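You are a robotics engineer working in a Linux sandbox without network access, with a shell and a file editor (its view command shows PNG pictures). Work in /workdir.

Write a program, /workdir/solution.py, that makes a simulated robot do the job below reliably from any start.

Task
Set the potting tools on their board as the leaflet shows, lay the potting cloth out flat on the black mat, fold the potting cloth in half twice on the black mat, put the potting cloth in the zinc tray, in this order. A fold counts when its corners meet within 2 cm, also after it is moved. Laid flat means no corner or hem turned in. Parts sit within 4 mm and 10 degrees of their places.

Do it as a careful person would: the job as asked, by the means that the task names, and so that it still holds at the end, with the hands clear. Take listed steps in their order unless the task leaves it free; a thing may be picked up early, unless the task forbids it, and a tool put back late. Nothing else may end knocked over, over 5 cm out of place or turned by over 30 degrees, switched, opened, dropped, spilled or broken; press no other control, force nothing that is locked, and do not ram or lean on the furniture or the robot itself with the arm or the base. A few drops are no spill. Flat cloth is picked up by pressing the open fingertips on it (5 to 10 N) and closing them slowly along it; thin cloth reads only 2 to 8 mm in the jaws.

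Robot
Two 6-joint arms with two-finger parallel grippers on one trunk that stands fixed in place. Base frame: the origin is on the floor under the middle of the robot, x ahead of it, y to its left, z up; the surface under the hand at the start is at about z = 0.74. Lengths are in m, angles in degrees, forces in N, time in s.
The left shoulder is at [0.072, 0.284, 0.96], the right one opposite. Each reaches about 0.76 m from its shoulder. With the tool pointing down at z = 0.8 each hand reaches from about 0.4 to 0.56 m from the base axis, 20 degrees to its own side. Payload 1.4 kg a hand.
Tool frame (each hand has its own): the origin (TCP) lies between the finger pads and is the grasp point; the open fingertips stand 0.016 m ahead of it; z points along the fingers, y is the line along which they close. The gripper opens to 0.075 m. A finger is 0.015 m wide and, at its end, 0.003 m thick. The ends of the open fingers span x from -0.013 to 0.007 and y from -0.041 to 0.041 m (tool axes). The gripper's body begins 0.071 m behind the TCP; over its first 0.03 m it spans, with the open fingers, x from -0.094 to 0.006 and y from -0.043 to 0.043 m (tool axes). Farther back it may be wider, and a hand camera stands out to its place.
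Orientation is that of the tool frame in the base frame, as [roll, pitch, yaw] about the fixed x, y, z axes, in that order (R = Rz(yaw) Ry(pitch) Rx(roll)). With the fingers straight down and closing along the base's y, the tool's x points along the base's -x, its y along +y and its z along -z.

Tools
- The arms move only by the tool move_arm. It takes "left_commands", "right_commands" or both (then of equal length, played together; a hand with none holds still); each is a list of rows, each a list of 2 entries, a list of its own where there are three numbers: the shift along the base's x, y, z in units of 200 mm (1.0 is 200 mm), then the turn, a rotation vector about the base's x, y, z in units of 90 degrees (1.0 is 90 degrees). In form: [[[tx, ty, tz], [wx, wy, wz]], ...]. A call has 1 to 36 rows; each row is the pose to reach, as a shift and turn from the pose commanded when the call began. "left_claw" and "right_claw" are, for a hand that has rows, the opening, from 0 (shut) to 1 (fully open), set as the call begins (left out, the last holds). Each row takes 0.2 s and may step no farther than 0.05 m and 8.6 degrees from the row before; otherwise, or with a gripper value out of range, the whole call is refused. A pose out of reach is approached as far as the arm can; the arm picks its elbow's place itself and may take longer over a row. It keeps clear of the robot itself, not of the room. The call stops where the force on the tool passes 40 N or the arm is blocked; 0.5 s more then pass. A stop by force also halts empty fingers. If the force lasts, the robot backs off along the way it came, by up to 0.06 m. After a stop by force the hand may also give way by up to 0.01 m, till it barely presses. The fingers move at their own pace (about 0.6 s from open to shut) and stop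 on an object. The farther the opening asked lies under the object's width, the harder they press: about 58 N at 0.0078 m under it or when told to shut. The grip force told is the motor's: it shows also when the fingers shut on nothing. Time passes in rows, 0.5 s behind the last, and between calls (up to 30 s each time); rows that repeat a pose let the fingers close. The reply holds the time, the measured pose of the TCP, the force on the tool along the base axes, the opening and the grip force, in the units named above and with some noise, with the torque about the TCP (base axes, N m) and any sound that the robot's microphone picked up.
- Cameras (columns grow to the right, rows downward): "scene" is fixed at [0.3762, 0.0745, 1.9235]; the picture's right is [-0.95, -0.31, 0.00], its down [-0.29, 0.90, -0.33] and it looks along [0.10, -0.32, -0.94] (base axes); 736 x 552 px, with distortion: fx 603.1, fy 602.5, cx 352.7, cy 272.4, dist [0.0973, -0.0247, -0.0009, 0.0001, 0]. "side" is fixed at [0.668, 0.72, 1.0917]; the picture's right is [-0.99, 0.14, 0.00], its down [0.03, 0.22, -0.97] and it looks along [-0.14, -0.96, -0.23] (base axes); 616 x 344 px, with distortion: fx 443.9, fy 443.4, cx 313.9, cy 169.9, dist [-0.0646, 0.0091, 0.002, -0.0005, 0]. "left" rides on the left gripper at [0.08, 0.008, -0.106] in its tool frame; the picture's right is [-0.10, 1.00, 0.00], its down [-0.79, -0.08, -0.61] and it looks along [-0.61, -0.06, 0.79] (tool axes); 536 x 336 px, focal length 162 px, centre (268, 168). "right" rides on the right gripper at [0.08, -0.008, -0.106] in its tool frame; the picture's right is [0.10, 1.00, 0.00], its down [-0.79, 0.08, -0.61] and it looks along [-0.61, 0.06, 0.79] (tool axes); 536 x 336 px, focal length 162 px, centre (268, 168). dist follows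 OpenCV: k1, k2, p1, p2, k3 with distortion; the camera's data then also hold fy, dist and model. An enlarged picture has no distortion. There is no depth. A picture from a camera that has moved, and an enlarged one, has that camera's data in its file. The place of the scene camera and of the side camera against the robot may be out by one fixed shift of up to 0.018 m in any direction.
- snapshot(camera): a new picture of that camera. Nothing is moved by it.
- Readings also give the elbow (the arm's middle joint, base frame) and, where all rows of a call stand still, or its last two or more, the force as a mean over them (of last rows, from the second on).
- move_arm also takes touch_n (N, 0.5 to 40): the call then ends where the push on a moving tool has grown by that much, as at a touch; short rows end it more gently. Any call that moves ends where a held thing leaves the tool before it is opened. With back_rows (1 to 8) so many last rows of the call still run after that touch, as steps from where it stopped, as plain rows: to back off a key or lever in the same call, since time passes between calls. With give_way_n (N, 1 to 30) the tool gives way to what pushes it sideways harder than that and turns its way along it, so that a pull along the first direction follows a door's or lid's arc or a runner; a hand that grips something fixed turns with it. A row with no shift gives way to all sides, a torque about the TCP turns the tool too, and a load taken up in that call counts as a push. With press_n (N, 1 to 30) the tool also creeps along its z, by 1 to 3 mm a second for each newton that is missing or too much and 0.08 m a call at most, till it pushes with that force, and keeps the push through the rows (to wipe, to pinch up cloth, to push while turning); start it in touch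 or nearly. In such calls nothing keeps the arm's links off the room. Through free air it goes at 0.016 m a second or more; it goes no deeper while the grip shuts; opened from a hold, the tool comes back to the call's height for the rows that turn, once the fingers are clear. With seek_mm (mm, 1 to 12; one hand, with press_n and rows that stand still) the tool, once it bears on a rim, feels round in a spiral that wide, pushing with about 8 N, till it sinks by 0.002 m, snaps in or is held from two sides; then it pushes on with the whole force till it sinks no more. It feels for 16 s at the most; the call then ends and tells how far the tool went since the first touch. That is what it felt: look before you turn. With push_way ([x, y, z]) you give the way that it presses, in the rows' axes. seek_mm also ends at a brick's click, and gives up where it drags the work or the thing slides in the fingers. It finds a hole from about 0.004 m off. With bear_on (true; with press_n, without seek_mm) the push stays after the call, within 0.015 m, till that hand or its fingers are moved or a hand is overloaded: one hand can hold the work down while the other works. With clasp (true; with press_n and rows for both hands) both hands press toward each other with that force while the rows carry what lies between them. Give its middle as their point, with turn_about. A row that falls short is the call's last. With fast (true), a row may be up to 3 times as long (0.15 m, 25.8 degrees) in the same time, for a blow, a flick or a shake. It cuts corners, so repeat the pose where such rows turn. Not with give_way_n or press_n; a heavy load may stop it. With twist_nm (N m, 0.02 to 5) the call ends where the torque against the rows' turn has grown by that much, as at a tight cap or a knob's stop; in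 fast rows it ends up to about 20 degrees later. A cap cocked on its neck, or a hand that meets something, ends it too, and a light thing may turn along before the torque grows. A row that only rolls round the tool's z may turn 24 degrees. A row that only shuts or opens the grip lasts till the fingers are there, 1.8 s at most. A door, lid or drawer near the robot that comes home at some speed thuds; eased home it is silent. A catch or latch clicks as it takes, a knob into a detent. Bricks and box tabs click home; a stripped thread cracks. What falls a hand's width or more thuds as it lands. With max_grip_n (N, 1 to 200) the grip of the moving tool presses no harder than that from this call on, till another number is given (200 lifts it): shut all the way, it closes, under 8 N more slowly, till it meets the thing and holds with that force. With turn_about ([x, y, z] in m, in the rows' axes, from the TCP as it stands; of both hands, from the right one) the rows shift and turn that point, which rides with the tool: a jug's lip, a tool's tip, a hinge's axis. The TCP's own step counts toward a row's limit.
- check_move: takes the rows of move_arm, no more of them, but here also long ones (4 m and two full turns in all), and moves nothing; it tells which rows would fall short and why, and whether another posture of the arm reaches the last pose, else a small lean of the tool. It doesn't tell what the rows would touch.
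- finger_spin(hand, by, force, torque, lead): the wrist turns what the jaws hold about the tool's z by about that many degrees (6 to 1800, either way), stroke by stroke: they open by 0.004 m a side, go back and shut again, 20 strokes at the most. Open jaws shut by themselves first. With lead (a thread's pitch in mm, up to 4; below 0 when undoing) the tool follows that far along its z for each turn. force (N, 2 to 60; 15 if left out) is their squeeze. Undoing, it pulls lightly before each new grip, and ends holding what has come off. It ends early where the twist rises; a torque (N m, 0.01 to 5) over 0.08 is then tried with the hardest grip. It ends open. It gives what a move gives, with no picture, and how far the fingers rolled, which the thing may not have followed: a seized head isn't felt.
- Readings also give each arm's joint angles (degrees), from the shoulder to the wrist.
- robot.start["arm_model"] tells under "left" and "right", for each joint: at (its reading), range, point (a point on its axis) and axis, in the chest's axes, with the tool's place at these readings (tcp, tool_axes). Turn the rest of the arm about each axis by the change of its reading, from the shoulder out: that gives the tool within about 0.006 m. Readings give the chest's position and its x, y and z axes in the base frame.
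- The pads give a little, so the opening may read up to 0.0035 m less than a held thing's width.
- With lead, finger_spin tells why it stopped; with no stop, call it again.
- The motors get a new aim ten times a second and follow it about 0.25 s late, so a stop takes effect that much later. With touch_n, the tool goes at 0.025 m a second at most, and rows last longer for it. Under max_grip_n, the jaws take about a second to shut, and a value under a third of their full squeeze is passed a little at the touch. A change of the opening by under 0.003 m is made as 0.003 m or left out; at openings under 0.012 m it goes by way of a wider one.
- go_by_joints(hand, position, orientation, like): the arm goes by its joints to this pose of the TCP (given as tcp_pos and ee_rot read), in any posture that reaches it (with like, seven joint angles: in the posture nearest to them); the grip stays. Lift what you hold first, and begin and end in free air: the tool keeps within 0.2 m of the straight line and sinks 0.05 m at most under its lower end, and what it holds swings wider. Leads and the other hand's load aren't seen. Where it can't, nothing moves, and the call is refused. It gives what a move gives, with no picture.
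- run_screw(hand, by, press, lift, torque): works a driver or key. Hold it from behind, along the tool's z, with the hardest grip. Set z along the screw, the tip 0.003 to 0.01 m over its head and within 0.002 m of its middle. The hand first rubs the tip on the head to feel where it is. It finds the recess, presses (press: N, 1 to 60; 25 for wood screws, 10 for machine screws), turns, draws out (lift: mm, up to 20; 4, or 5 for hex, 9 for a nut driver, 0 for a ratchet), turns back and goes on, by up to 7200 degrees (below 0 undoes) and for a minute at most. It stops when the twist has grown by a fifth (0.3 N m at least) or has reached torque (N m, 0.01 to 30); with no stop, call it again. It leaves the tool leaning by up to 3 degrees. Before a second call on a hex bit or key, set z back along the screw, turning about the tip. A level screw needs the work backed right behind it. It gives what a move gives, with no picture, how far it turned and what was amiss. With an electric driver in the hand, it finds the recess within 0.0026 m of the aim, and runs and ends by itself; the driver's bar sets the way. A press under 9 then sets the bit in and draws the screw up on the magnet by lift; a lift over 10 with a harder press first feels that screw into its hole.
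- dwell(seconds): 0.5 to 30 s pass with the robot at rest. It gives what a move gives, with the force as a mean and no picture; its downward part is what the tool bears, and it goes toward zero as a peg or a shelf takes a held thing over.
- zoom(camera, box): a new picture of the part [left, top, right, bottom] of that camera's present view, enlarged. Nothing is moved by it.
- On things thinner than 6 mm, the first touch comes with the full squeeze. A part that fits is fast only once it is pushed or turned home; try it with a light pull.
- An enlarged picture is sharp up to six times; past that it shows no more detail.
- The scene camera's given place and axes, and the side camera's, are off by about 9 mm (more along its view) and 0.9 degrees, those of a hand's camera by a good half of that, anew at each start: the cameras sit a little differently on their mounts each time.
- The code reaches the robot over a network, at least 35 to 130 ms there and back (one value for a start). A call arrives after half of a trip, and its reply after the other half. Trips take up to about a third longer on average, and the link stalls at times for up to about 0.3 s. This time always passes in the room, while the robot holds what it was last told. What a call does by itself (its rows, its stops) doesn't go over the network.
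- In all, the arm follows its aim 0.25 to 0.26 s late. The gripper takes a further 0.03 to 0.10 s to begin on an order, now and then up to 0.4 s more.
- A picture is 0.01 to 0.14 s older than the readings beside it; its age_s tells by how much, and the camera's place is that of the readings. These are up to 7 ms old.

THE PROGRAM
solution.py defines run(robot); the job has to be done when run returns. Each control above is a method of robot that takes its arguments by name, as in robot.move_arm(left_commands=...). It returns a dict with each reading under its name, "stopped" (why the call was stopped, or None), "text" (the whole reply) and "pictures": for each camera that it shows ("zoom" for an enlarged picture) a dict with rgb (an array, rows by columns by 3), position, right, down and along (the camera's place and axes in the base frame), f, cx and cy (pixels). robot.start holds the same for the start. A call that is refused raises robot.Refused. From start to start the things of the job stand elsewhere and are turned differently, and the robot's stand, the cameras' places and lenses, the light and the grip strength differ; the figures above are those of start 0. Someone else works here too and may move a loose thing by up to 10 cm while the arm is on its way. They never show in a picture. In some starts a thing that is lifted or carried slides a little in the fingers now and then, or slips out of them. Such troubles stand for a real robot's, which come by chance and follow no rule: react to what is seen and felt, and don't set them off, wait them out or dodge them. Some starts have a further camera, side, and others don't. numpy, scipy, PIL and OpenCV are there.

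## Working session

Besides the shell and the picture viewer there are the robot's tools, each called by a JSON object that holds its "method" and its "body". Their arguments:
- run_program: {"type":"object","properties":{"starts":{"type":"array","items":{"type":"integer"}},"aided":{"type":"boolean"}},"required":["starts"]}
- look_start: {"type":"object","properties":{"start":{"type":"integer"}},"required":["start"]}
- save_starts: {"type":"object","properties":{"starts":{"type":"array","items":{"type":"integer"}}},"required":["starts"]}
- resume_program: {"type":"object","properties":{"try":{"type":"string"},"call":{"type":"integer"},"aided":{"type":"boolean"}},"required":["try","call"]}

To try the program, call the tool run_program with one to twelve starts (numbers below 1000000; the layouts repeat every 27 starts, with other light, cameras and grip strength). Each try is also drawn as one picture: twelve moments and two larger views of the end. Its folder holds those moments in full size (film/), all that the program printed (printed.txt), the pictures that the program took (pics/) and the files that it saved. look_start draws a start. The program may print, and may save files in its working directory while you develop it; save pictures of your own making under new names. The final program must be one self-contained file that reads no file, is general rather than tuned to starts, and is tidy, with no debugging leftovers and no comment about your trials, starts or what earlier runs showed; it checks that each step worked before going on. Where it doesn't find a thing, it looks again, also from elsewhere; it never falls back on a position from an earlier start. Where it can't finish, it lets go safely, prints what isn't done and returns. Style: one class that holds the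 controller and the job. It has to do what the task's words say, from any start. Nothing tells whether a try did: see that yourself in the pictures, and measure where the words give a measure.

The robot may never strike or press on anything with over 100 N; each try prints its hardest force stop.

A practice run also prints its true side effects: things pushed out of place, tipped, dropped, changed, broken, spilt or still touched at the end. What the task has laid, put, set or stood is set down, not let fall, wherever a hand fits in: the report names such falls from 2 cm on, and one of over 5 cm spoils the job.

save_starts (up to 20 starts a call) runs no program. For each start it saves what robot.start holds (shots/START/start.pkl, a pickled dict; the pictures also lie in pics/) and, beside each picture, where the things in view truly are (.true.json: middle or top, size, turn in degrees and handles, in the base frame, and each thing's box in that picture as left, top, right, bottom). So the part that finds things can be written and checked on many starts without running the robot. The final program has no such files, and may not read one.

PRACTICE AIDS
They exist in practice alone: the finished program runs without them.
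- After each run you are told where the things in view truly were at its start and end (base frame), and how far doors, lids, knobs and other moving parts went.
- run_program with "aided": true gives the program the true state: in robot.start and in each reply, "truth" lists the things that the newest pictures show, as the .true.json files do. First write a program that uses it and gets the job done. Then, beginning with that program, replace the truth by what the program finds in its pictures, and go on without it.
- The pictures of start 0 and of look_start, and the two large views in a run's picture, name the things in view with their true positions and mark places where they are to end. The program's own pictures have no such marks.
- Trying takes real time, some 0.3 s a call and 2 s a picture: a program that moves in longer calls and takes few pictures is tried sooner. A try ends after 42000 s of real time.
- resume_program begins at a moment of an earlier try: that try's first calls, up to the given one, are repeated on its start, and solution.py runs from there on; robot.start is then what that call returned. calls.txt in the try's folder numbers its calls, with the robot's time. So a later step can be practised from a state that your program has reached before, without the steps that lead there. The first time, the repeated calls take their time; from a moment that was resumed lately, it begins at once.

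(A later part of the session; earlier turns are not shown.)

```bash
cd /workdir; timeout 550 python t43.py 4 21 9 22 2>&1 | grep -v "pinch\|shift\|haul\|again" | cut -c1-200 | tail -40
```

```text
   shove left [ 0. 40.  0.] cost 0.2 lean 22 share 1.00 1
   drag tray right [ 24. -97.   0.] cost 0.7
   rim 0.002 [-0. -0. -0.]
4 share 0.9526086464463558
   fold1 None
  3s 0
21 share 0.9532664667270258
   fold1 (89, 70, array([0.416, 0.14 ]), 69, array([ 2.4,  1.6, 13.9]))
   fold2 1.9793156108576524 (-22, array([ 0.0186, -0.0074,  0.005 ]))
   packet 1.4652722251251795 (['left'], 22)
  16s 1
   shove left [-12.  92.   0.] cost 0.3 lean 23 share 1.00 1
9 share 0.9520427795382526
   fold1 (0, 10, array([0.466, 0.05 ]), 100, array([ 2.6,  2.3, 17.3]))
   fold2 2.1826923909957965 (9, array([0.0137, 0.0426, 0.005 ]))
   packet 3.3585757256745925 (['left'], -26)
  14s 0
   shove left [ 16. 122.   0.] cost 0.2 lean 23 share 1.00 1
   drag tray right [-13. -79.  -0.] cost 0.8
   rim 0.002 [ 0. -0. -0.]
22 share 0.9518871661385242
   fold1 (89, 40, array([0.446, 0.03 ]), 39, array([1.8, 2.9, 5.9]))
   fold2 53.1425186046853 False
  8s 0
```

```bash
cd /workdir && ./mk.sh clib ilib plib p1 && python -c "import ast;ast.parse(open('solution.py').read())" && cat exp/devhead.py exp/clib.py exp/ilib.py | head -140
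```

```text
import pickle, time, glob, os
from PIL import Image
np.set_printoptions(precision=3, suppress=True, linewidth=200)
LOG = open('dev.txt', 'w')
def log(*a):
    print(*a, file=LOG); LOG.flush()
def slim(cam):
    return {k: v for k, v in vars(cam).items() if k not in ('image', 'tones', 'maps')}
def things(r):
    return {t['name']: t for t in r['truth']}
class Counted:
    def __init__(s, robot):
        s._r = robot; s.start = robot.start; s.Refused = robot.Refused; s.n = 0; s.real = {}; s.truth = {t['name']: t for t in robot.start.get('truth', [])}
    def __getattr__(s, k):
        f = getattr(s._r, k)
        def g(**a):
            s.n += 1
            t0 = time.time(); r = f(**a); key = k + ('P' if 'press_n' in a else ''); s.real[key] = s.real.get(key, 0) + time.time() - t0
            if r.get('truth'): s.truth.update({t['name']: t for t in r['truth']})
            if r.get('stopped'): log('   [stop]', s.n, r['stopped'][:70])
            return r
        return g
def ck_key(r): return 'ck_%.1f_%.3f_%.3f' % (r['clock'], r['left_tcp_pos'][0], r['right_tcp_pos'][1])
def checkpoint(j, name=''):
    j.reading = j.robot.dwell(seconds=0.5)
    d = {k: v for k, v in vars(j).items() if k not in ('robot', 'reading', 'sightings')}
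    d['_n'] = j.robot.n; d['_pos'] = (j.reading['clock'], j.reading['left_tcp_pos'], j.reading['right_tcp_pos'])
    pickle.dump(d, open('ck_%d.pkl' % j.robot.n, 'wb')); log('CHECKPOINT', name, 'call', j.robot.n, 'clock', j.reading['clock'])
def restore(robot):
    r = robot.start; best = None
    for f in sorted(glob.glob('/workdir/runs/*/ck_*.pkl'))[::-1][:400]:
        d = pickle.load(open(f, 'rb')); c, l, rr = d['_pos']
        e = abs(c - r['clock']) * .01 + norm(np.subtract(l, r['left_tcp_pos'])) + norm(np.subtract(rr, r['right_tcp_pos']))
        if best is None or e < best[0]: best = (e, d, f)
        if e < 3e-4: break
    log('restored', best[2], best[0])
    j = PottingJob.__new__(PottingJob); vars(j).update(best[1]); j.robot = Counted(robot); j.robot.n = j._n; j.reading = r
    j.aim_lost=dict.fromkeys(HANDS,True);vars(j).setdefault('decoys',[])
    if j.band['left'].ndim==1: j.band={h:np.tile(FRICTION_BAND,(2,1)) for h in HANDS}
    return j
def ortho_view(cam, T, half, res):
    xs = np.arange(-half, half, res) + res / 2
    X, Y = np.meshgrid(xs, xs[::-1]); return sample(cam.rgb, project(cam, apply(T, np.stack([X, Y, 0 * X], -1))))
def box_round(cam, P, margin=8):
    u = project(cam, P); lo = u.min(0) - margin; hi = u.max(0) + margin; h, w = cam.rgb.shape[:2]
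    return [max(0, lo[0]), max(0, lo[1]), min(w, hi[0]), min(h, hi[1])]
FRAMES = []
def frame(im, label=''):
    im = np.ascontiguousarray(im); cv2.putText(im, str(label), (4, 16), 0, .55, (255, 255, 0), 1)
    Image.fromarray(im).save('f_%03d.png' % len(FRAMES)); FRAMES.append(label)
def draw_view(v,truth=None):
    im=np.ascontiguousarray(v.rgb[::-1]);H=im.shape[0]
    def px(p): q=(np.asarray(p)[:2]-v.origin)/PLAN_STEP;return int(q[0]),int(H-1-q[1])
    for c in v.corners:
        col=(0,255,0) if c.own>.5 else (255,128,0) if c.own>.1 else (0,128,255)
        for s in c.sides: cv2.line(im,px(c.tip),px(c.tip+.02*s),col,1)
    if truth is not None:
        for k,p in enumerate(truth): cv2.putText(im,str(k),px(p),0,.5,(0,255,255))
    for p in getattr(v,'marks',[]): cv2.circle(im,px(p),3,(255,0,255),-1)
    return im[60:-60,60:-60]
def true_corners(j): return np.array(j.robot.truth['potting cloth']['own_corners'])
def top(j,label=''):
    if not hasattr(j,'backdrop'): j.backdrop=None
    v=j.look_at_cloth();t=j.robot.truth['potting cloth'];C=true_corners(j)
    frame(draw_view(v,C),'%s %.2f %.2f'%(label,t['lies_open'],v.share))
    log(label,'corners',np.round(C*1e3).astype(int).tolist(),t['lies_open'],t['top_z'],'t %.0f'%j.reading['clock'],'n',j.robot.n)
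    return v,C
def side(j,label='',name='side',box=None):
    frame(j.picture(name,box).rgb,label)
    log(label,'corners',np.round(true_corners(j)*1e3).astype(int).tolist(),'tips',j.tip('left'),j.tip('right'),j.gap('left'),j.gap('right'))
def side_zoom(j,label,p,half=.08):
    c=camera_of(j.robot.snapshot(camera='side')['pictures']['side']);side(j,label,'side',box_round(c,box_corners(p,half),0))
def hem_pinch(j,h,tip,u,n,gap=.035,inset=.006,end=.009):
    for k in range(3):
        p=tip+u*(gap/2+end)+n*(inset+.003*k)
        T,c=j.pinch_pose(h,p,heading(u),gap,.1);ok=j.pinch(h,T,gap)
        log(h,'pinch cost %.1f'%c,'lean',round(np.degrees(np.arccos(-T[2,2]))),ok,j.gap(h),(j.pressed-apply(T,FINGERTIP))*1e3,(j.shut-apply(T,FINGERTIP))*1e3,(j.tip(h)-j.shut)*1e3)
        frame(j.picture(h,[188,90,348,190]).rgb,'lift')
        if ok: return True
        j.work_jaws([h],gap)
def dev_hang(j):
    j.robot.snapshot(camera='left');log('   hang',np.round(true_corners(j)*1e3).astype(int).tolist(),j.tip('left'),j.tip('right'))
def dev_end(j): pass
def tray_things(j):
    T=j.robot.truth;d={}
    for n,t in T.items():
        if 'size' in t and any(k in n for k in ('bottle','blower','tub','spool')): d[n]=[solid(pose(p=t['centre']),(0,0,t['size'][2]/2),t['size'][0]/2)]
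        elif 'mini' in n: d[n]=[solid(flat_pose(*t['centre'],math.radians(t['yaw'])),np.array(t['size'])/2)]
    return d
def keep_view(j,v,k):
    pickle.dump(dict(origin=v.origin,tones=v.tones.astype(np.float16),unk=v.unk,rgb=v.rgb,truth=j.robot.truth['potting cloth']),open('v_%s.pkl'%k,'wb'))
def times(j): log('real',{k:round(v) for k,v in j.robot.real.items()},'cpu %.0f'%time.process_time())
def near_view(j,p,label,half=.07):
    v=j.look_at_cloth('scene',np.asarray(p)[:2],half);frame(cv2.resize(v.rgb[::-1],None,fx=2,fy=2),label);return v
def nearest_hand(j,p,along,gap):
    o={h:j.pinch_pose(h,p[:2],along,gap) for h in HANDS};h=min(o,key=lambda h:o[h][1]+norm(p[:2]-SHOULDER[h][:2]));return h,o[h][0],o[h][1]
def misfit(j):
    C=true_corners(j);d={(a,b):round(norm(C[a]-C[b])*1e3) for a,b in itertools.combinations(range(4),2)};return {k:v for k,v in d.items() if v<90}
def sidepic(j,label,p,half=.2):
    if 'side' in j.gains:
        c=camera_of(j.robot.snapshot(camera='side')['pictures']['side']);frame(cv2.resize(j.picture('side',box_round(c,box_corners(p,half),0)).rgb,None,fx=.8,fy=.8),label)
def crease_fold(j,pts,along,L,ends,way,gap=.035,drag=.04,swing=0):
    axes={}
    for h,p in pts.items():
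        T,c=j.pinch_pose(h,p,along,gap,.05);log(h,'cost',c);j.travel(h,shifted(T,.06*UP),gap,still=0)
        ok=j.pinch(h,T,gap);axes[h]=T[:3,:3]
        if not ok: return
    j.carry({h:[np.r_[p,MAT_Z+L+.035]] for h,p in pts.items()},free=False)
    mid=np.r_[np.mean(list(pts.values()),0),MAT_Z+L/2];sidepic(j,'hang',mid);dev_hang(j)
    R=turn([0,0,swing])
    log('lay',j.carry({h:j.lay_route(ends[h],way,L,drag) for h in pts},{h:[R@axes[h]]*5 for h in pts},free=False));sidepic(j,'laid',mid);dev_hang(j)
    j.let_go(list(pts),gap);j.park();v,C=top(j,'fold');log(misfit(j));sidepic(j,'free',mid)
    return v,C
NAMES={'air blower':'air blower','squeeze bottle':'squeeze bottle','twine spool':'twine spool','powder tub':'sealed powder tub','white fork':'white mini fork','purple dibber':'purple mini dibber','blue brush':'blue mini brush','yellow rake':'yellow mini rake','red spade':'red mini spade'}
def true_item(it,t):
    x=t[NAMES[it.name]];T=flat_pose(*x['centre'],math.radians(x['yaw']))
    return shifted(T,[0,0,it.rest-x['size'][2]/2]) if it.upright else flat_pose(*x['centre'][:2],x['foot_top_z'][0]+.009,math.radians(x['yaw']))@pose(p=[.039-x['size'][0]/2,0,0])
def dev_miss(j,it,P):
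    t=getattr(j.robot,'truth',{})
    if P is None or NAMES[it.name] not in t: return ''
    T=true_item(it,t);return 'err %s %.0f tilt %s'%(np.round((P-T)[:3,3]*1e3).astype(int),math.degrees(wrap(heading(P[:,0])-heading(T[:,0]))),t[NAMES[it.name]].get('tilt'))
def dev_seat(j,it):
    t=getattr(j.robot,'truth',{})
    if 'tool board' not in t or NAMES[it.name] not in t: return ''
    b=t['tool board'];M=inverse(flat_pose(*b['centre'][:2],BOARD_Z,math.radians(b['yaw']))@it.seat)@true_item(it,t)
    return 'TRUE %s %.0f tilt %s'%(np.round(M[:3,3]*1e3,1),math.degrees(heading(M[:,0])),t[NAMES[it.name]].get('tilt'))
def dev_move(m): return '%s %s cost %.1f lean %.0f h %.3f to %s'%(m.hand,'seat' if m.final else 'relay',m.cost,math.degrees(math.asin(-m.grasp[2,0])),max(T[2,3] for T in m.way),m.target[:2,3].round(2))
PICS=[]
def dev_pic(j,kind,cam,it,P):
    if not getattr(j,'keep',0): return
    d=slim(cam);d['rgb']=cv2.imencode('.png',cam.rgb)[1];d['covered']=np.packbits(cam.covered)
    pickle.dump(dict(kind=kind,cam=d,item=it.name,P=P,truth=dict(j.robot.truth),board=j.board,poses=dict(j.poses),gains=j.gains,tools={h:j.where(h) for h in HANDS}),open('p_%03d_%s.pkl'%(len(PICS),kind),'wb'));PICS.append(kind)
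```

{"method": "run_program", "body": {"starts": [1,7,9,22], "aided": true}}

```text
start 1: the program ran to its end; ended at 1458 s after 863 calls; force stops 0; side effects: none; picture: runs/035_start1/film.png
truly, at the start (base frame, m): tool board middle [0.442, 0.427, 0.751], turned -147.0 degrees; red mini spade middle [0.462, -0.362, 0.753], turned -13.0 degrees; yellow mini rake middle [0.497, -0.204, 0.754], turned -13.0 degrees; blue mini brush middle [0.448, -0.414, 0.753], turned -13.0 degrees; purple mini dibber middle [0.484, -0.256, 0.753], turned -13.0 degrees; white mini fork middle [0.474, -0.309, 0.753], turned -13.0 degrees; squeeze bottle middle [0.593, -0.374, 0.807], turned -103.0 degrees; air blower middle [0.576, -0.446, 0.8], turned -103.0 degrees; sealed powder tub middle [0.609, -0.302, 0.767], turned -103.0 degrees; twine spool middle [0.625, -0.23, 0.769], turned -103.0 degrees; potting cloth middle [0.44, 0.089, 0.764], its own corners [[0.339, 0.162, 0.743], [0.428, 0.092, 0.743], [0.546, 0.012, 0.743], [0.366, 0.131, 0.77]], 20% lying open; black mat top [0.436, 0.1, 0.742], turned -90.0 degrees; kit tray top [0.518, -0.319, 0.744], turned -103.0 degrees; zinc tray middle [0.518, -0.319, 0.748], turned -103.0 degrees
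truly, at the end (base frame, m): tool board middle [0.431, 0.451, 0.751], turned -148.0 degrees; red mini spade middle [0.357, 0.58, 0.763], turned -148.0 degrees; yellow mini rake middle [0.38, 0.547, 0.765], turned -148.0 degrees; blue mini brush middle [0.4, 0.513, 0.764], turned -148.0 degrees; purple mini dibber middle [0.421, 0.482, 0.764], turned -148.0 degrees; white mini fork middle [0.439, 0.446, 0.764], turned -148.0 degrees; squeeze bottle middle [0.538, 0.359, 0.813], turned -141.0 degrees; air blower middle [0.466, 0.315, 0.806], turned -148.0 degrees; sealed powder tub middle [0.501, 0.416, 0.773], turned -147.0 degrees; twine spool middle [0.43, 0.374, 0.775], turned -146.0 degrees; potting cloth middle [0.546, -0.335, 0.762], its own corners [[0.622, -0.233, 0.745], [0.491, -0.264, 0.747], [0.419, -0.28, 0.746], [0.481, -0.227, 0.75]], 25% lying open; black mat top [0.436, 0.1, 0.742], turned -90.0 degrees; kit tray top [0.521, -0.321, 0.744], turned -103.0 degrees

start 7: the program ran to its end; ended at 1830 s after 1514 calls; force stops 0; side effects: kit bottle on the floor; picture: runs/035_start7/film.png
truly, at the start (base frame, m): tool board middle [0.513, 0.44, 0.751], turned 73.0 degrees; red mini spade middle [0.514, -0.367, 0.753], turned 74.0 degrees; yellow mini rake middle [0.357, -0.325, 0.754], turned 74.0 degrees; blue mini brush middle [0.565, -0.384, 0.753], turned 74.0 degrees; purple mini dibber middle [0.409, -0.34, 0.753], turned 74.0 degrees; white mini fork middle [0.462, -0.352, 0.753], turned 74.0 degrees; squeeze bottle middle [0.532, -0.237, 0.807], turned -16.0 degrees; air blower middle [0.604, -0.257, 0.8], turned -16.0 degrees; sealed powder tub middle [0.461, -0.217, 0.767], turned -16.0 degrees; twine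 spool middle [0.39, -0.197, 0.769], turned -16.0 degrees; potting cloth middle [0.507, 0.081, 0.77], its own corners [[0.405, 0.145, 0.771], [0.497, 0.084, 0.743], [0.609, 0.014, 0.743], [0.423, 0.128, 0.775]], 18% lying open; black mat top [0.486, 0.15, 0.742], turned -90.0 degrees; kit tray top [0.474, -0.309, 0.744], turned -16.0 degrees; zinc tray middle [0.474, -0.309, 0.748], turned -16.0 degrees
truly, at the end (base frame, m): tool board middle [0.522, 0.462, 0.751], turned 72.0 degrees; red mini spade middle [0.665, 0.411, 0.765], turned 72.0 degrees; yellow mini rake middle [0.624, 0.423, 0.766], turned 72.0 degrees; blue mini brush middle [0.585, 0.435, 0.764], turned 72.0 degrees; purple mini dibber middle [0.548, 0.448, 0.764], turned 72.0 degrees; white mini fork middle [0.511, 0.463, 0.764], turned 72.0 degrees; squeeze bottle middle [-0.472, 0.249, 0.021], turned 75.0 degrees; air blower middle [0.407, 0.547, 0.804], turned 68.0 degrees; sealed powder tub middle [0.447, 0.444, 0.773], turned 70.0 degrees; twine spool middle [0.474, 0.524, 0.774], turned 58.0 degrees; potting cloth middle [0.455, 0.087, 0.745], its own corners [[0.256, 0.126, 0.743], [0.257, 0.121, 0.753], [0.547, -0.098, 0.748], [0.556, -0.086, 0.742]], 50% lying open; black mat top [0.486, 0.15, 0.742], turned -90.0 degrees; kit tray top [0.474, -0.309, 0.744], turned -16.0 degrees

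start 9: the program ran to its end; ended at 1501 s after 924 calls; force stops 0; side effects: none; picture: runs/035_start9/film.png
truly, at the start (base frame, m): tool board middle [0.521, 0.43, 0.752], turned 169.0 degrees; red mini spade middle [0.52, -0.365, 0.753], turned 73.0 degrees; yellow mini rake middle [0.365, -0.318, 0.754], turned 73.0 degrees; blue mini brush middle [0.571, -0.383, 0.753], turned 73.0 degrees; purple mini dibber middle [0.416, -0.334, 0.753], turned 73.0 degrees; white mini fork middle [0.469, -0.349, 0.753], turned 73.0 degrees; squeeze bottle middle [0.543, -0.236, 0.807], turned -17.0 degrees; air blower middle [0.613, -0.258, 0.8], turned -17.0 degrees; sealed powder tub middle [0.472, -0.214, 0.767], turned -17.0 degrees; twine spool middle [0.401, -0.191, 0.769], turned -17.0 degrees; potting cloth middle [0.445, 0.136, 0.766], its own corners [[0.351, 0.218, 0.743], [0.434, 0.151, 0.743], [0.53, 0.026, 0.744], [0.39, 0.205, 0.759]], 19% lying open; black mat top [0.486, 0.15, 0.742], turned -90.0 degrees; kit tray top [0.482, -0.306, 0.744], turned -17.0 degrees; zinc tray middle [0.482, -0.306, 0.748], turned -17.0 degrees
truly, at the end (base frame, m): tool board middle [0.54, 0.442, 0.751], turned 176.0 degrees; red mini spade middle [0.559, 0.593, 0.763], turned 176.0 degrees; yellow mini rake middle [0.556, 0.553, 0.765], turned 176.0 degrees; blue mini brush middle [0.554, 0.513, 0.764], turned 175.0 degrees; purple mini dibber middle [0.548, 0.473, 0.764], turned 176.0 degrees; white mini fork middle [0.543, 0.434, 0.765], turned 176.0 degrees; squeeze bottle middle [0.572, 0.305, 0.814], turned 175.0 degrees; air blower middle [0.488, 0.312, 0.807], turned 175.0 degrees; sealed powder tub middle [0.577, 0.375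, 0.774], turned 175.0 degrees; twine spool middle [0.493, 0.38, 0.775], turned 171.0 degrees; potting cloth middle [0.444, 0.079, 0.745], its own corners [[0.54, -0.097, 0.743], [0.532, -0.111, 0.741], [0.241, 0.125, 0.739], [0.247, 0.132, 0.741]], 51% lying open; black mat top [0.486, 0.15, 0.742], turned -90.0 degrees; kit tray top [0.482, -0.306, 0.744], turned -17.0 degrees

start 22: the program ran to its end; ended at 1276 s after 835 calls; force stops 0; side effects: none; picture: runs/035_start22/film.png
truly, at the start (base frame, m): tool board middle [0.507, 0.335, 0.752], turned -18.0 degrees; red mini spade middle [0.571, -0.34, 0.754], turned 81.0 degrees; yellow mini rake middle [0.411, -0.314, 0.755], turned 81.0 degrees; blue mini brush middle [0.624, -0.351, 0.754], turned 81.0 degrees; purple mini dibber middle [0.464, -0.324, 0.754], turned 81.0 degrees; white mini fork middle [0.518, -0.33, 0.754], turned 81.0 degrees; squeeze bottle middle [0.575, -0.209, 0.809], turned -9.0 degrees; air blower middle [0.648, -0.221, 0.802], turned -9.0 degrees; sealed powder tub middle [0.502, -0.196, 0.769], turned -9.0 degrees; twine spool middle [0.429, -0.184, 0.771], turned -9.0 degrees; potting cloth middle [0.507, 0.031, 0.766], its own corners [[0.403, 0.115, 0.743], [0.492, 0.038, 0.743], [0.601, -0.092, 0.743], [0.475, 0.079, 0.77]], 19% lying open; black mat top [0.486, 0.05, 0.742], turned -90.0 degrees; kit tray top [0.525, -0.286, 0.745], turned -9.0 degrees; zinc tray middle [0.525, -0.286, 0.749], turned -9.0 degrees
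truly, at the end (base frame, m): tool board middle [0.531, 0.324, 0.752], turned -18.0 degrees; red mini spade middle [0.479, 0.185, 0.772], turned -17.0 degrees; yellow mini rake middle [0.493, 0.222, 0.767], turned -18.0 degrees; blue mini brush middle [0.503, 0.261, 0.765], turned -18.0 degrees; purple mini dibber middle [0.516, 0.298, 0.765], turned -18.0 degrees; white mini fork middle [0.531, 0.337, 0.764], turned -18.0 degrees; squeeze bottle middle [0.534, 0.468, 0.811], turned -18.0 degrees; air blower middle [0.647, -0.223, 0.803], turned -10.0 degrees; sealed powder tub middle [0.512, 0.402, 0.772], turned -17.0 degrees; twine spool middle [0.591, 0.375, 0.774], turned -14.0 degrees; potting cloth middle [0.422, 0.04, 0.745], its own corners [[0.236, 0.127, 0.739], [0.481, -0.154, 0.743], [0.479, -0.163, 0.743], [0.235, 0.118, 0.74]], 51% lying open; black mat top [0.486, 0.05, 0.742], turned -90.0 degrees; kit tray top [0.523, -0.288, 0.746], turned -10.0 degrees
```

```bash
cd /workdir; cut -c1-230 runs/035_start1/dev.txt | grep -v "^   pinch\|^   stroke" | awk '/TOOLS/{f=1} f||/BOARD|shove|haul|calib|CRASH/' 
```

```text
calib 3.4
BOARD ([442.0, 427.0], -147.0)
   shove left [-22.  83.   0.] cost 0.3 lean 22 share 0.99 343
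   haul left [-25.  94.   0.] miss 2.1 [-0.6  0.4  0.1  1.4  2.4 -0.3] [3.8, -4.2, -1.1]
BOARD ([406.0, 495.0], -148.0) intr 0.026 [ 0.036 -0.068  0.   ]
TOOLS True t 850
END air blower TRUE [-1.2 -0.5  1.2] 2 tilt 0
END squeeze bottle TRUE [-0.4 -1.6  1.2] 2 tilt 0
END twine spool TRUE [0.  1.5 0.2] 2 tilt 0
END powder tub TRUE [-0.6  0.1  0.7] 1 tilt 0
END white fork TRUE [ 1.5 -1.1  0.2] -0 tilt 0
END purple dibber TRUE [-0.5 -3.4 -3.8] -0 tilt 43
END blue brush TRUE [ 1.9 -0.  -0.8] -0 tilt 0
END yellow rake TRUE [-0.1  0.6 -0.8] -0 tilt 0
END red spade TRUE [ 0.4 -0.5 -0.8] -0 tilt 0
TRAY ([518.0, -319.0], -103.0)
   drag tray right [-10. -39.  -0.] cost 0.8
   rim 0.0028 [ 0.  -2.6 -2. ]
   haul right [0. 0. 8.] miss 6.8 [-0.1 -0.3  0.3  0.9  0.5  0.2] [0.4, 0.6, -3.2]
   haul right [-10. -39.  -0.] miss 2.9 [-0.1 -0.7  0.2  0.8  0.7 -0.4] [4.1, 1.4, -3.7]
   board share 0.91 [0.1 0. ]
   tray score 1.94 [-17.5 -32.5]
TRAY ([505.0, -358.0], -103.0) intr -0.038 [0.018 0.033 0.   ]
CHECKPOINT items call 542 clock 880.5
real {'go_by_joints': 2, 'move_arm': 671, 'snapshot': 53, 'zoom': 60, 'dwell': 1} cpu 46
   board share 0.92 [-0.1  0. ]
   tray score 1.94 [0. 0.]
ROUND 000_round share 0.19 {'left': '0.5', 'right': '1.0'} open 0.20 tshort [327, 263, 233, 159] z [1, 1, 1, 28] t 880 n 544
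   moved right [-1.  0.] own 1.0
   moved left [ 3. -1.] own 0.2
   stretch 0.190 -> 0.250 0.207 0.0015 0.0022
   flip -0.006 -1
   lay way -180 cost 0.10 10.1 drag 0.07 len 0.40 [array([0.224, 0.16 ]), array([ 0.224, -0.022])]
   board share 0.92 [0. 0.]
   tray score 1.94 [0. 0.]
ROUND 001_round share 0.45 {'left': '0.8', 'right': '0.9'} open 0.50 tshort [28, 236, 137, 164] z [1, 1, 1, 14] t 946 n 580
   moved right [-3. -1.] own 1.0
   moved left [ 1. -0.] own 0.9
   stretch 0.289 -> 0.499 0.487 0.0024 0.0018
   flip 0.012 1
   lay way -10 cost 0.06 7.3 drag 0.07 len 0.27 [array([0.618, 0.332]), array([ 0.535, -0.141])]
   board share 0.92 [ 0. -0.]
   tray score 1.94 [0. 0.]
ROUND 002_round share 0.51 {'left': '0.6', 'right': '1.0'} open 0.50 tshort [58, 29, 29, 3] z [1, 9, 1, 2] t 1014 n 619
   moved right [1. 0.] own 0.9
   moved left [-24.  -0.] own 0.6
   stretch 0.273 -> 0.333 0.306 0.002 0.0024
   flip -0.106 -1
   lay way -180 cost 0.05 8.1 drag 0.07 len 0.35 [array([0.247, 0.224]), array([ 0.247, -0.066])]
   board share 0.91 [ 0. -0.]
   tray score 1.94 [0. 0.]
SMOOTH 003_smooth share 0.907 flaw 56 astray 59 [12, 3, 3, 3] [4, 0, 12, 7] [18, -3, 56, 13] [28, 31] open 0.91 tshort [60, 2, 3, 32] z [1, 1, 1, 3] t 1079
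   board share 0.92 [-0.1 -0. ]
   tray score 1.94 [0. 0.]
SMOOTH 004_smooth share 0.984 flaw 11 astray 23 [1, 3, 3, 3] [4, 0, 4, 2] [7, -2, 8, 11] [5, 13] open 0.98 tshort [12, 2, 7, 12] z [1, 1, 1, 3] t 1102
   board share 0.92 [0. 0.]
   tray score 1.94 [0. 0.]
SMOOTH 005_smooth share 1.003 flaw 9 astray 23 [2, 2, 3, 3] [0, 0, 2, 2] [1, -4, 4, 9] [6, 1] open 1.00 tshort [7, -1, 1, 10] z [1, 1, 1, 3] t 1124
   board share 0.92 [ 0. -0.]
   tray score 1.94 [0. 0.]
SMOOTH 006_smooth share 1.001 flaw 5 astray 17 [2, 3, 2, 3] [3, 0, 2, 2] [4, -3, 5, 5] [2, 6] open 0.99 tshort [8, 2, 5, 6] z [1, 1, 1, 3] t 1144
CHECKPOINT flat call 690 clock 1145.9
real {'go_by_joints': 37, 'move_arm': 1179, 'snapshot': 60, 'zoom': 72, 'dwell': 2, 'move_armP': 175} cpu 53
   fold1 (88, 50, array([0.394, 0.059]), 48, array([1.7, 1.9, 5.8]))
   shift left [-3.6  1.9] 0.99 known 0.70
   shift right [ 0.6 -4.4] 0.99 known 0.74
   laid {'03': [-5, -4, 3], '12': [-21, -19, -1]}
   board share 0.92 [0.  0.1]
   tray score 1.94 [0. 0.]
FOLD 009_fold1 share 0.502 {'03': [-5, -4, 3], '12': [-23, -18, -2]} top 0.772 t 1212 n 718
CHECKPOINT fold1 call 719 clock 1214.2
   top-bottom along way 11.2
   way [-0.67 -0.74]
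   board share 0.92 [-0. -0.]
   tray score 1.94 [0. 0.]
FOLD 010_stroked share 0.503 {'03': [-5, -4, 3], '12': [-23, -18, -2]} top 0.772 t 1232 n 731
   fold2 2.2602191751126592 (-42, array([ 0.052, -0.047,  0.005]))
   shift left [-9.4 -3.4] 0.87 known 0.82
   shift right [3.4 5.4] 0.97 known 0.83
   laid {'01': [23, -9, 1], '02': [18, -17, 1], '03': [-2, -3, 5], '12': [-5, -8, 0], '13': [-25, 6, 4], '23': [-20, 14, 4]}
   board share 0.92 [0. 0.]
   tray score 1.94 [0. 0.]
FOLD 013_fold2 share 0.259 {'01': [23, -10, 1], '02': [18, -18, 1], '03': [-3, -1, 4], '12': [-5, -8, 0], '13': [-26, 9, 3], '23': [-21, 17, 3]} top 0.784 t 1280 n 756
CHECKPOINT fold2 call 757 clock 1282.0
   packet 0.9770287662061234 (['right'], -57)
   shift right [-4.4  7.9] 0.63 known 0.79
   laid {'01': [9, 5, 10], '02': [-19, -9, -12], '03': [-11, 11, -2], '12': [-28, -14, -22], '13': [-20, 6, -12], '23': [8, 20, 10]}
   laid {'01': [16, -4, 0], '02': [-22, -5, 2], '03': [-2, 6, 4], '12': [-38, -1, 2], '13': [-18, 10, 4], '23': [20, 11, 2]}
   board share 0.92 [0. 0.]
   tray score 1.94 [0. 0.]
FOLD 015_carried share 0.249 {'01': [16, -4, 0], '02': [-22, -5, 2], '03': [-1, 7, 4], '12': [-38, -1, 2], '13': [-17, 11, 4], '23': [21, 12, 2]} top 0.79 t 1322 n 784
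   packet 1.122125640017905 (['right'], 0)
   shift right [-6.6 -7.6] 0.69 known 0.81
   laid {'01': [1, 1, 19], '02': [-3, -4, -16], '03': [-17, 16, 4], '12': [-4, -5, -35], '13': [-18, 15, -15], '23': [-14, 20, 20]}
   laid {'01': [12, -17, -1], '02': [-9, 6, -1], '03': [2, 2, 4], '12': [-21, 23, 0], '13': [-10, 19, 5], '23': [11, -4, 5]}
   board share 0.92 [-0.1 -0. ]
   tray score 1.94 [0. 0.]
FOLD 017_carried share 0.212 {'01': [12, -18, -2], '02': [-8, 5, -1], '03': [2, 2, 3], '12': [-20, 23, 1], '13': [-10, 20, 5], '23': [10, -3, 4]} top 0.788 t 1365 n 806
   packet 0.9831847773367933 (['right'], -2)
   shift right [1.6 1.4] 0.93 known 0.83
   laid {'01': [-14, -38, 6], '02': [-40, -19, 6], '12': [-26, 19, 0]}
   laid {'12': [-71, -28, 0], '13': [-14, 8, 2], '23': [57, 36, 2]}
   board share 0.92 [0.1 0. ]
   tray score 1.89 [0. 0.]
FOLD 019_carried share 0.249 {'12': [-73, -16, -1], '13': [-11, 38, 3], '23': [62, 54, 4]} top 0.82 t 1408 n 830
   drag tray right [18. 33.  0.] cost 1.0
   rim 0.0027 [-1.6 -3.7 -2.5]
   haul right [0. 0. 8.] miss 2.2 [-0.1 -0.3 -0.4  0.8 -0.1 -0.1] [1.3, 0.1, -4.9]
   haul right [18. 33.  0.] miss 2.2 [ 0.2 -0.7 -0.6  0.8  0.3 -0.4] [-6.5, -2.2, -3.3]
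   board share 0.92 [-0.   0.1]
   tray score 1.96 [22.5 30. ]
   shove left [ 23. -43.   0.] cost 1.0 lean 22 share 0.90 146
   haul left [ 28. -54.   0.] miss 4.5 [ 0.6  0.1  0.4  1.6 -2.3  0.2] [1.5, 6.8, -0.8]
   board share 0.83 [ 25.2 -44.5]
   tray score 1.96 [ 0.  -2.5]
RETURN True ([431.0, 451.0], -148.0) ([521.0, -321.0], -103.0)
END ['[ 1.4 -2.1  1.2] -0 tilt 0', '[ 1.  -1.3  1.2] 7 tilt 0', '[ 0.7 -1.2  1.2] 2 tilt 0', '[2.2 0.8 0.7] 1 tilt 0', '[ 1.9 -2.5  0.2] -0 tilt 0', '[ 0.1 -2.6 -3.8] -0 tilt 45', '[ 1.9 -0.   0.2] -0 tilt 0', '[-0.1  0.6 -0.8] -0
real {'go_by_joints': 72, 'move_arm': 1635, 'snapshot': 83, 'zoom': 88, 'dwell': 3, 'move_armP': 321} cpu 76
```

View /workdir/runs/035_start1/film.png

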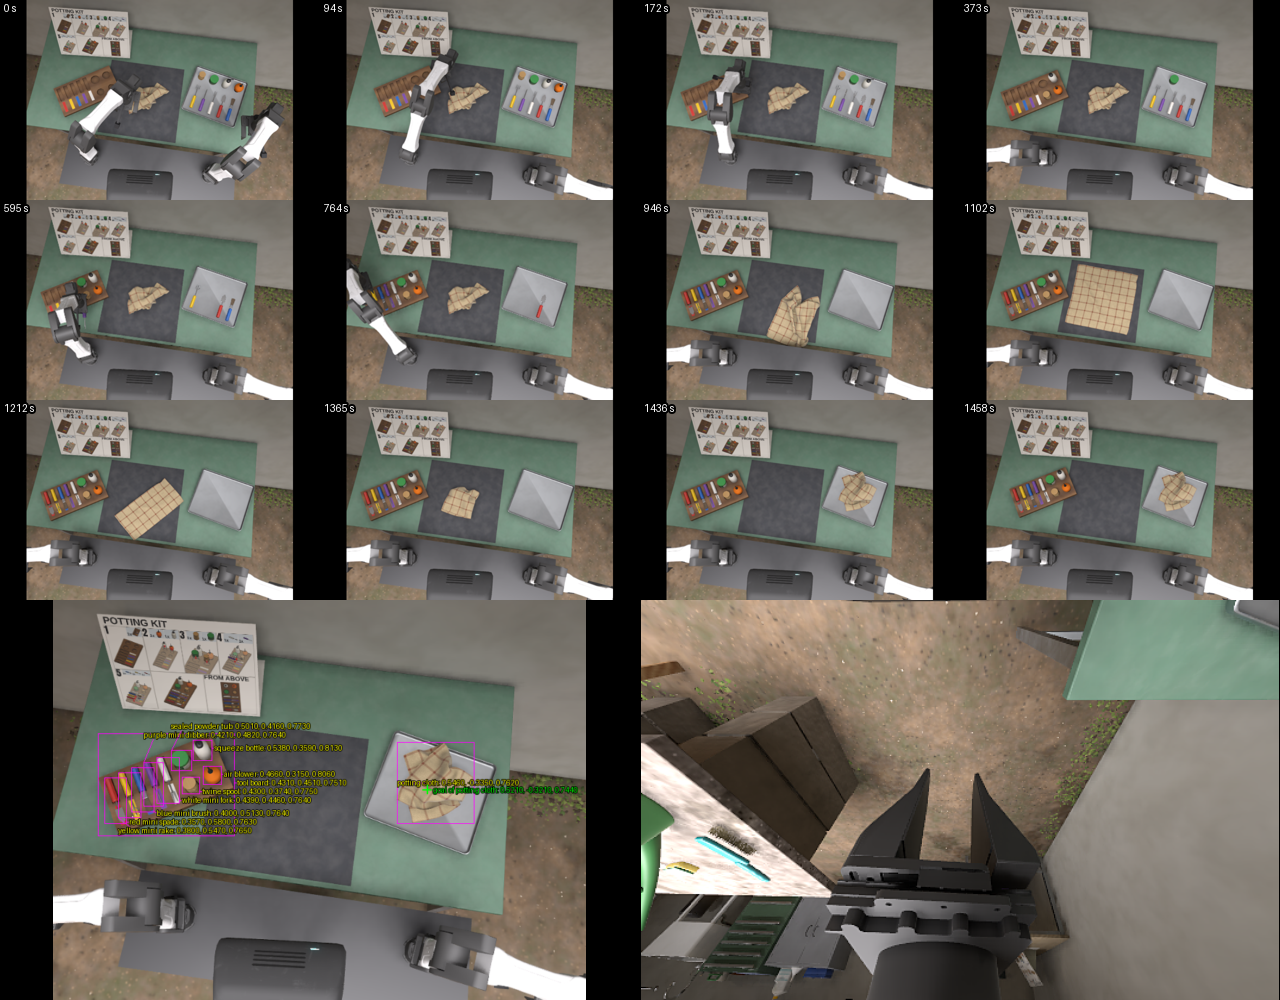

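```bash
cd /workdir && cat > sh.sh <<'E'
#!/bin/bash
# cloth part of a dev log
cut -c1-200 $1/dev.txt | grep -v "^   pinch\|^   stroke\|board share\|tray score\|^   moved\|^   flip\|haul\|^END.*TRUE\|^real" | awk '/TOOLS/{f=1} f||/BOARD|shove|calib|CRASH|stop/'
E
chmod +x sh.sh; for s in 9 22; do echo == $s; ./sh.sh runs/035_start$s; done
```

```text
== 9
calib 3.0
BOARD ([521.0, 430.0], 169.0)
   shove left [-14. 100.   0.] cost 0.3 lean 23 share 0.97 380
   shove left [-4. 25.  0.] cost 0.3 lean 23 share 0.96 377
BOARD ([527.0, 541.0], 175.0) intr 0.017 [-0.005 -0.111 -0.   ]
TOOLS True t 818
TRAY ([482.0, -306.0], -17.0)
TRAY ([482.0, -306.0], -17.0) intr -0.042 [0. 0. 0.]
CHECKPOINT items call 529 clock 820.5
ROUND 000_round share 0.18 {'left': '0.8', 'right': '0.0'} open 0.19 tshort [332, 269, 218, 148] z [1, 1, 2, 17] t 820 n 531
   stretch 0.175 -> 0.205 0.179 0.0029 0.0026
   lay way 150 cost 0.41 13.1 drag 0.035 len 0.41 [array([0.354, 0.304]), array([0.273, 0.162])]
ROUND 001_round share 0.45 {'left': '1.0', 'right': '1.0'} open 0.46 tshort [326, 40, 145, 191] z [1, 1, 3, 15] t 884 n 567
   [stop] 577 stopped in row 3 (left hand): the held thing left the tool; the comman
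   hand cam left 0
   stretch 0.250 -> 0.340 0.308 0.0035 0.0022
   lay way -10 cost 0.16 8.2 drag 0.07 len 0.35 [array([0.681, 0.245]), array([ 0.632, -0.041])]
ROUND 002_round share 0.53 {'left': '0.0', 'right': '0.9'} open 0.54 tshort [315, 10, 140, 109] z [-1, 1, 11, 9] t 963 n 617
   stretch 0.191 -> 0.221 0.199 0.0029 0.0016
   lay way 170 cost 0.32 21.7 drag 0.07 len 0.40 [array([0.303, 0.236]), array([0.272, 0.053])]
   put down ['left', 'right']
   put down ['left', 'right']
   put down ['left', 'right']
ROUND 003_round share 0.40 {'left': '0.2', 'right': '1.0'} open 0.40 tshort [134, 238, 134, 351] z [1, 27, 12, 15] t 1037 n 656
   again {'right': array([  64.7, -180. ,    0. ])}
   again {'right': array([  0.9, -84.7,   0. ])}
   again {'right': array([-26.9, -66.4,   0. ])}
   again {'left': array([-145.8,   88.3,    0. ])}
   stretch 0.232 -> 0.322 0.282 0.0026 0.0032
   lay way -180 cost 0.06 9.2 drag 0.07 len 0.35 [array([0.275, 0.239]), array([ 0.276, -0.019])]
ROUND 004_round share 0.49 {'left': '1.0', 'right': '1.0'} open 0.49 tshort [4, 342, 40, 336] z [1, 3, 8, 1] t 1194 n 736
   [stop] 747 stopped in row 3 (right hand): the held thing left the tool; the comma
   hand cam right 1
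   stretch 0.261 -> 0.321 0.283 0.0026 0.0029
   lay way -10 cost 0.17 7.0 drag 0.07 len 0.35 [array([0.679, 0.221]), array([ 0.636, -0.037])]
ROUND 005_round share 0.58 {'left': '1.0', 'right': '1.0'} open 0.58 tshort [22, 325, 65, 12] z [-1, 3, 2, 1] t 1272 n 786
   stretch 0.264 -> 0.324 0.292 0.0026 0.0022
   lay way -10 cost 0.17 5.2 drag 0.07 len 0.35 [array([0.68 , 0.226]), array([ 0.634, -0.042])]
SMOOTH 006_smooth share 0.946 flaw 50 astray 61 [2, 4, 3, 2] [0, 0, 1, 0] [19, 50, 3, -2] [21, 30] open 0.94 tshort [65, 23, 0, 8] z [1, 2, 1, 1] t 1335
SMOOTH 007_smooth share 0.999 flaw 5 astray 25 [3, 5, 3, 3] [1, 2, 0, 0] [5, 3, -1, 1] [-1, 6] open 0.99 tshort [8, 7, 4, 4] z [1, 2, 1, 1] t 1358
SMOOTH 008_smooth share 0.993 flaw 11 astray 41 [3, 4, 2, 2] [1, 2, 0, 0] [7, 11, 0, -4] [8, 2] open 0.98 tshort [17, 9, 0, 2] z [1, 2, 1, 1] t 1374
SMOOTH 009_smooth share 1.006 flaw 5 astray 8 [2, 4, 3, 3] [0, 3, 2, 2] [0, 5, -1, -5] [-2, 2] open 0.99 tshort [11, 2, 0, 3] z [1, 3, 1, 1] t 1394
CHECKPOINT flat call 857 clock 1395.8
   fold1 (89, 50, array([0.443, 0.091]), 49, array([2.4, 2.4, 8. ]))
   shift left [0.6 2.1] 0.99 known 0.72
   shift right [-0.6 -2.4] 0.99 known 0.78
   laid {'01': [-8, -14, -1], '23': [7, 7, 1]}
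FOLD 012_fold1 share 0.499 {'01': [-7, -13, -2], '23': [6, 7, 1]} top 0.761 t 1453 n 885
CHECKPOINT fold1 call 886 clock 1455.0
   top-bottom along way 11.8
   way [-0.65 -0.76]
FOLD 013_stroked share 0.499 {'01': [-8, -14, -2], '23': [6, 7, 2]} top 0.761 t 1475 n 900
   fold2 53.014084632966615 False
FOLD 014_fold2 share 0.499 {'01': [-8, -14, -2], '23': [6, 7, 2]} top 0.761 t 1475 n 903
   fold2 52.98616663005457 False
FOLD 015_fold2 share 0.499 {'01': [-8, -14, -2], '23': [6, 7, 2]} top 0.761 t 1475 n 906
   shove left [  23. -105.    0.] cost 1.8 lean 38 share 0.86 143
RETURN False ([540.0, 442.0], 176.0) ([482.0, -306.0], -17.0)
END ['[ 1.8 -2.7  2.2] -1 tilt 0', '[ 1.5 -1.6  2.2] -1 tilt 0', '[ 1.6 -0.9  1.2] -5 tilt 0', '[ 1.4 -1.7  1.7] -1 tilt 0', '[ 2.4 -3.2  0.2] -0 tilt 0', '[ 2.2 -2.5  0.2] -0 tilt 0', '[-0.5 -2.3  0.
== 22
calib 3.8
BOARD ([507.0, 335.0], -18.0)
   shove left [ 15. 122.   0.] cost 0.2 lean 23 share 0.98 311
BOARD ([532.0, 451.0], -15.0) intr 0.016 [-0.024 -0.116 -0.   ]
   [stop] 483 stopped in row 17 (left hand): the held thing left the tool; the comma
TOOLS False t 764
TRAY ([525.0, -286.0], -9.0)
   drag tray right [-16. -89.  -0.] cost 0.8
   rim 0.0029 [-3.  -3.6 -1.4]
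TRAY ([508.0, -379.0], -9.0) intr -0.030 [0.015 0.09  0.   ]
CHECKPOINT items call 539 clock 799.0
ROUND 000_round share 0.19 {'left': '0.7', 'right': '0.0'} open 0.19 tshort [291, 258, 206, 162] z [1, 1, 1, 28] t 799 n 541
   hand cam right 2
   stretch 0.199 -> 0.379 0.342 0.0029 0.0034
   lay way -180 cost 0.02 7.9 drag 0.07 len 0.35 [array([0.28 , 0.211]), array([ 0.282, -0.108])]
ROUND 001_round share 0.51 {'left': '0.7', 'right': '1.0'} open 0.52 tshort [95, 26, 28, 198] z [14, 1, -1, 1] t 880 n 597
   stretch 0.249 -> 0.339 0.296 0.0025 0.0022
   lay way -10 cost 0.18 11.9 drag 0.07 len 0.35 [array([0.683, 0.176]), array([ 0.638, -0.091])]
SMOOTH 002_smooth share 0.926 flaw 40 astray 85 [3, 2, 7, 3] [13, 0, 13, 0] [20, 40, 25, 2] [22, 40] open 0.92 tshort [59, 36, 19, 4] z [1, 1, 1, 0] t 950
SMOOTH 003_smooth share 0.977 flaw 18 astray 70 [3, 2, 12, 3] [0, 4, 13, 0] [-1, 13, 18, -1] [9, 12] open 0.97 tshort [40, 11, -2, 2] z [9, 0, 1, 1] t 976
SMOOTH 004_smooth share 1.004 flaw 8 astray 45 [2, 3, 2, 3] [1, 1, 2, 1] [0, 8, 8, -1] [6, 5] open 0.99 tshort [13, 11, 0, 2] z [1, 1, 1, 1] t 994
SMOOTH 005_smooth share 1.001 flaw 11 astray 45 [3, 2, 3, 2] [1, 2, 4, 0] [-4, 5, 11, -2] [-1, 8] open 1.00 tshort [16, 9, -2, 1] z [4, 1, 1, 1] t 1012
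SMOOTH 006_smooth share 1.010 flaw 8 astray 32 [2, 3, 3, 3] [2, 0, 4, 0] [-2, -2, 8, -2] [-1, 2] open 1.00 tshort [15, 3, -2, 1] z [5, 1, 1, 1] t 1038
SMOOTH 007_smooth share 1.010 flaw 7 astray 46 [2, 3, 2, 3] [1, 2, 3, 0] [-5, 6, 7, -4] [2, 1] open 1.00 tshort [11, 10, -2, 1] z [2, 1, 1, 1] t 1056
SMOOTH 008_smooth share 1.001 flaw 8 astray 30 [2, 3, 3, 3] [0, 2, 3, 1] [-5, 7, 8, -2] [1, 6] open 0.99 tshort [13, 10, -2, 1] z [3, 1, 1, 1] t 1074
SMOOTH 009_smooth share 1.000 flaw 5 astray 56 [4, 3, 3, 3] [2, 5, 1, 1] [-3, 3, 4, -1] [-5, 7] open 0.99 tshort [8, 6, 1, 4] z [1, 1, 1, 1] t 1096
SMOOTH 010_smooth share 1.013 flaw 6 astray 44 [3, 3, 3, 3] [1, 3, 3, 0] [-6, 2, 2, -3] [-4, 0] open 1.00 tshort [7, 6, -3, 0] z [1, 1, 1, 1] t 1114
SMOOTH 011_smooth share 1.013 flaw 4 astray 14 [2, 3, 3, 3] [2, 3, 1, 0] [-4, -2, 2, -2] [-4, 0] open 1.00 tshort [7, 3, -1, 1] z [1, 2, 1, 1] t 1138
CHECKPOINT flat call 745 clock 1139.1
   fold1 (91, 40, array([0.426, 0.052]), 41, array([1.9, 2.4, 6. ]))
   shift left [-3.1  3.6] 0.98 known 0.78
   shift right [-0.6 -0.6] 0.99 known 0.79
   laid {'03': [-1, -9, 2], '12': [-1, -8, 1]}
FOLD 014_fold1 share 0.514 {'03': [-1, -9, 1], '12': [-1, -8, 1]} top 0.759 t 1195 n 773
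CHECKPOINT fold1 call 774 clock 1197.0
   top-bottom along way -6.4
   way [0.75 0.66]
FOLD 015_stroked share 0.515 {'03': [-2, -9, 1], '12': [-1, -9, 1]} top 0.759 t 1217 n 787
   fold2 52.70739770506393 False
FOLD 016_fold2 share 0.515 {'03': [-2, -9, 1], '12': [-1, -9, 1]} top 0.759 t 1217 n 790
   fold2 52.706416525290045 False
FOLD 017_fold2 share 0.515 {'03': [-2, -9, 1], '12': [-1, -9, 1]} top 0.759 t 1217 n 793
   drag tray right [15. 90.  0.] cost 0.9
   rim 0.0027 [-1.  -1.9 -0. ]
   shove left [   4. -114.    0.] cost 1.5 lean 38 share 0.91 164
RETURN True ([531.0, 324.0], -18.0) ([523.0, -288.0], -10.0)
END ['[ 238.4 -620.4   -1.8] 8 tilt 1', '[ 1.4  1.9 -0.8] -0 tilt 0', '[0.3 1.  0.2] 4 tilt 0', '[ 0.8  2.3 -0.3] 1 tilt 0', '[2.  1.4 0.2] -0 tilt 0', '[ 1.8 -0.4  1.2] -0 tilt 0', '[1.3 0.4 1.2] -0 
```

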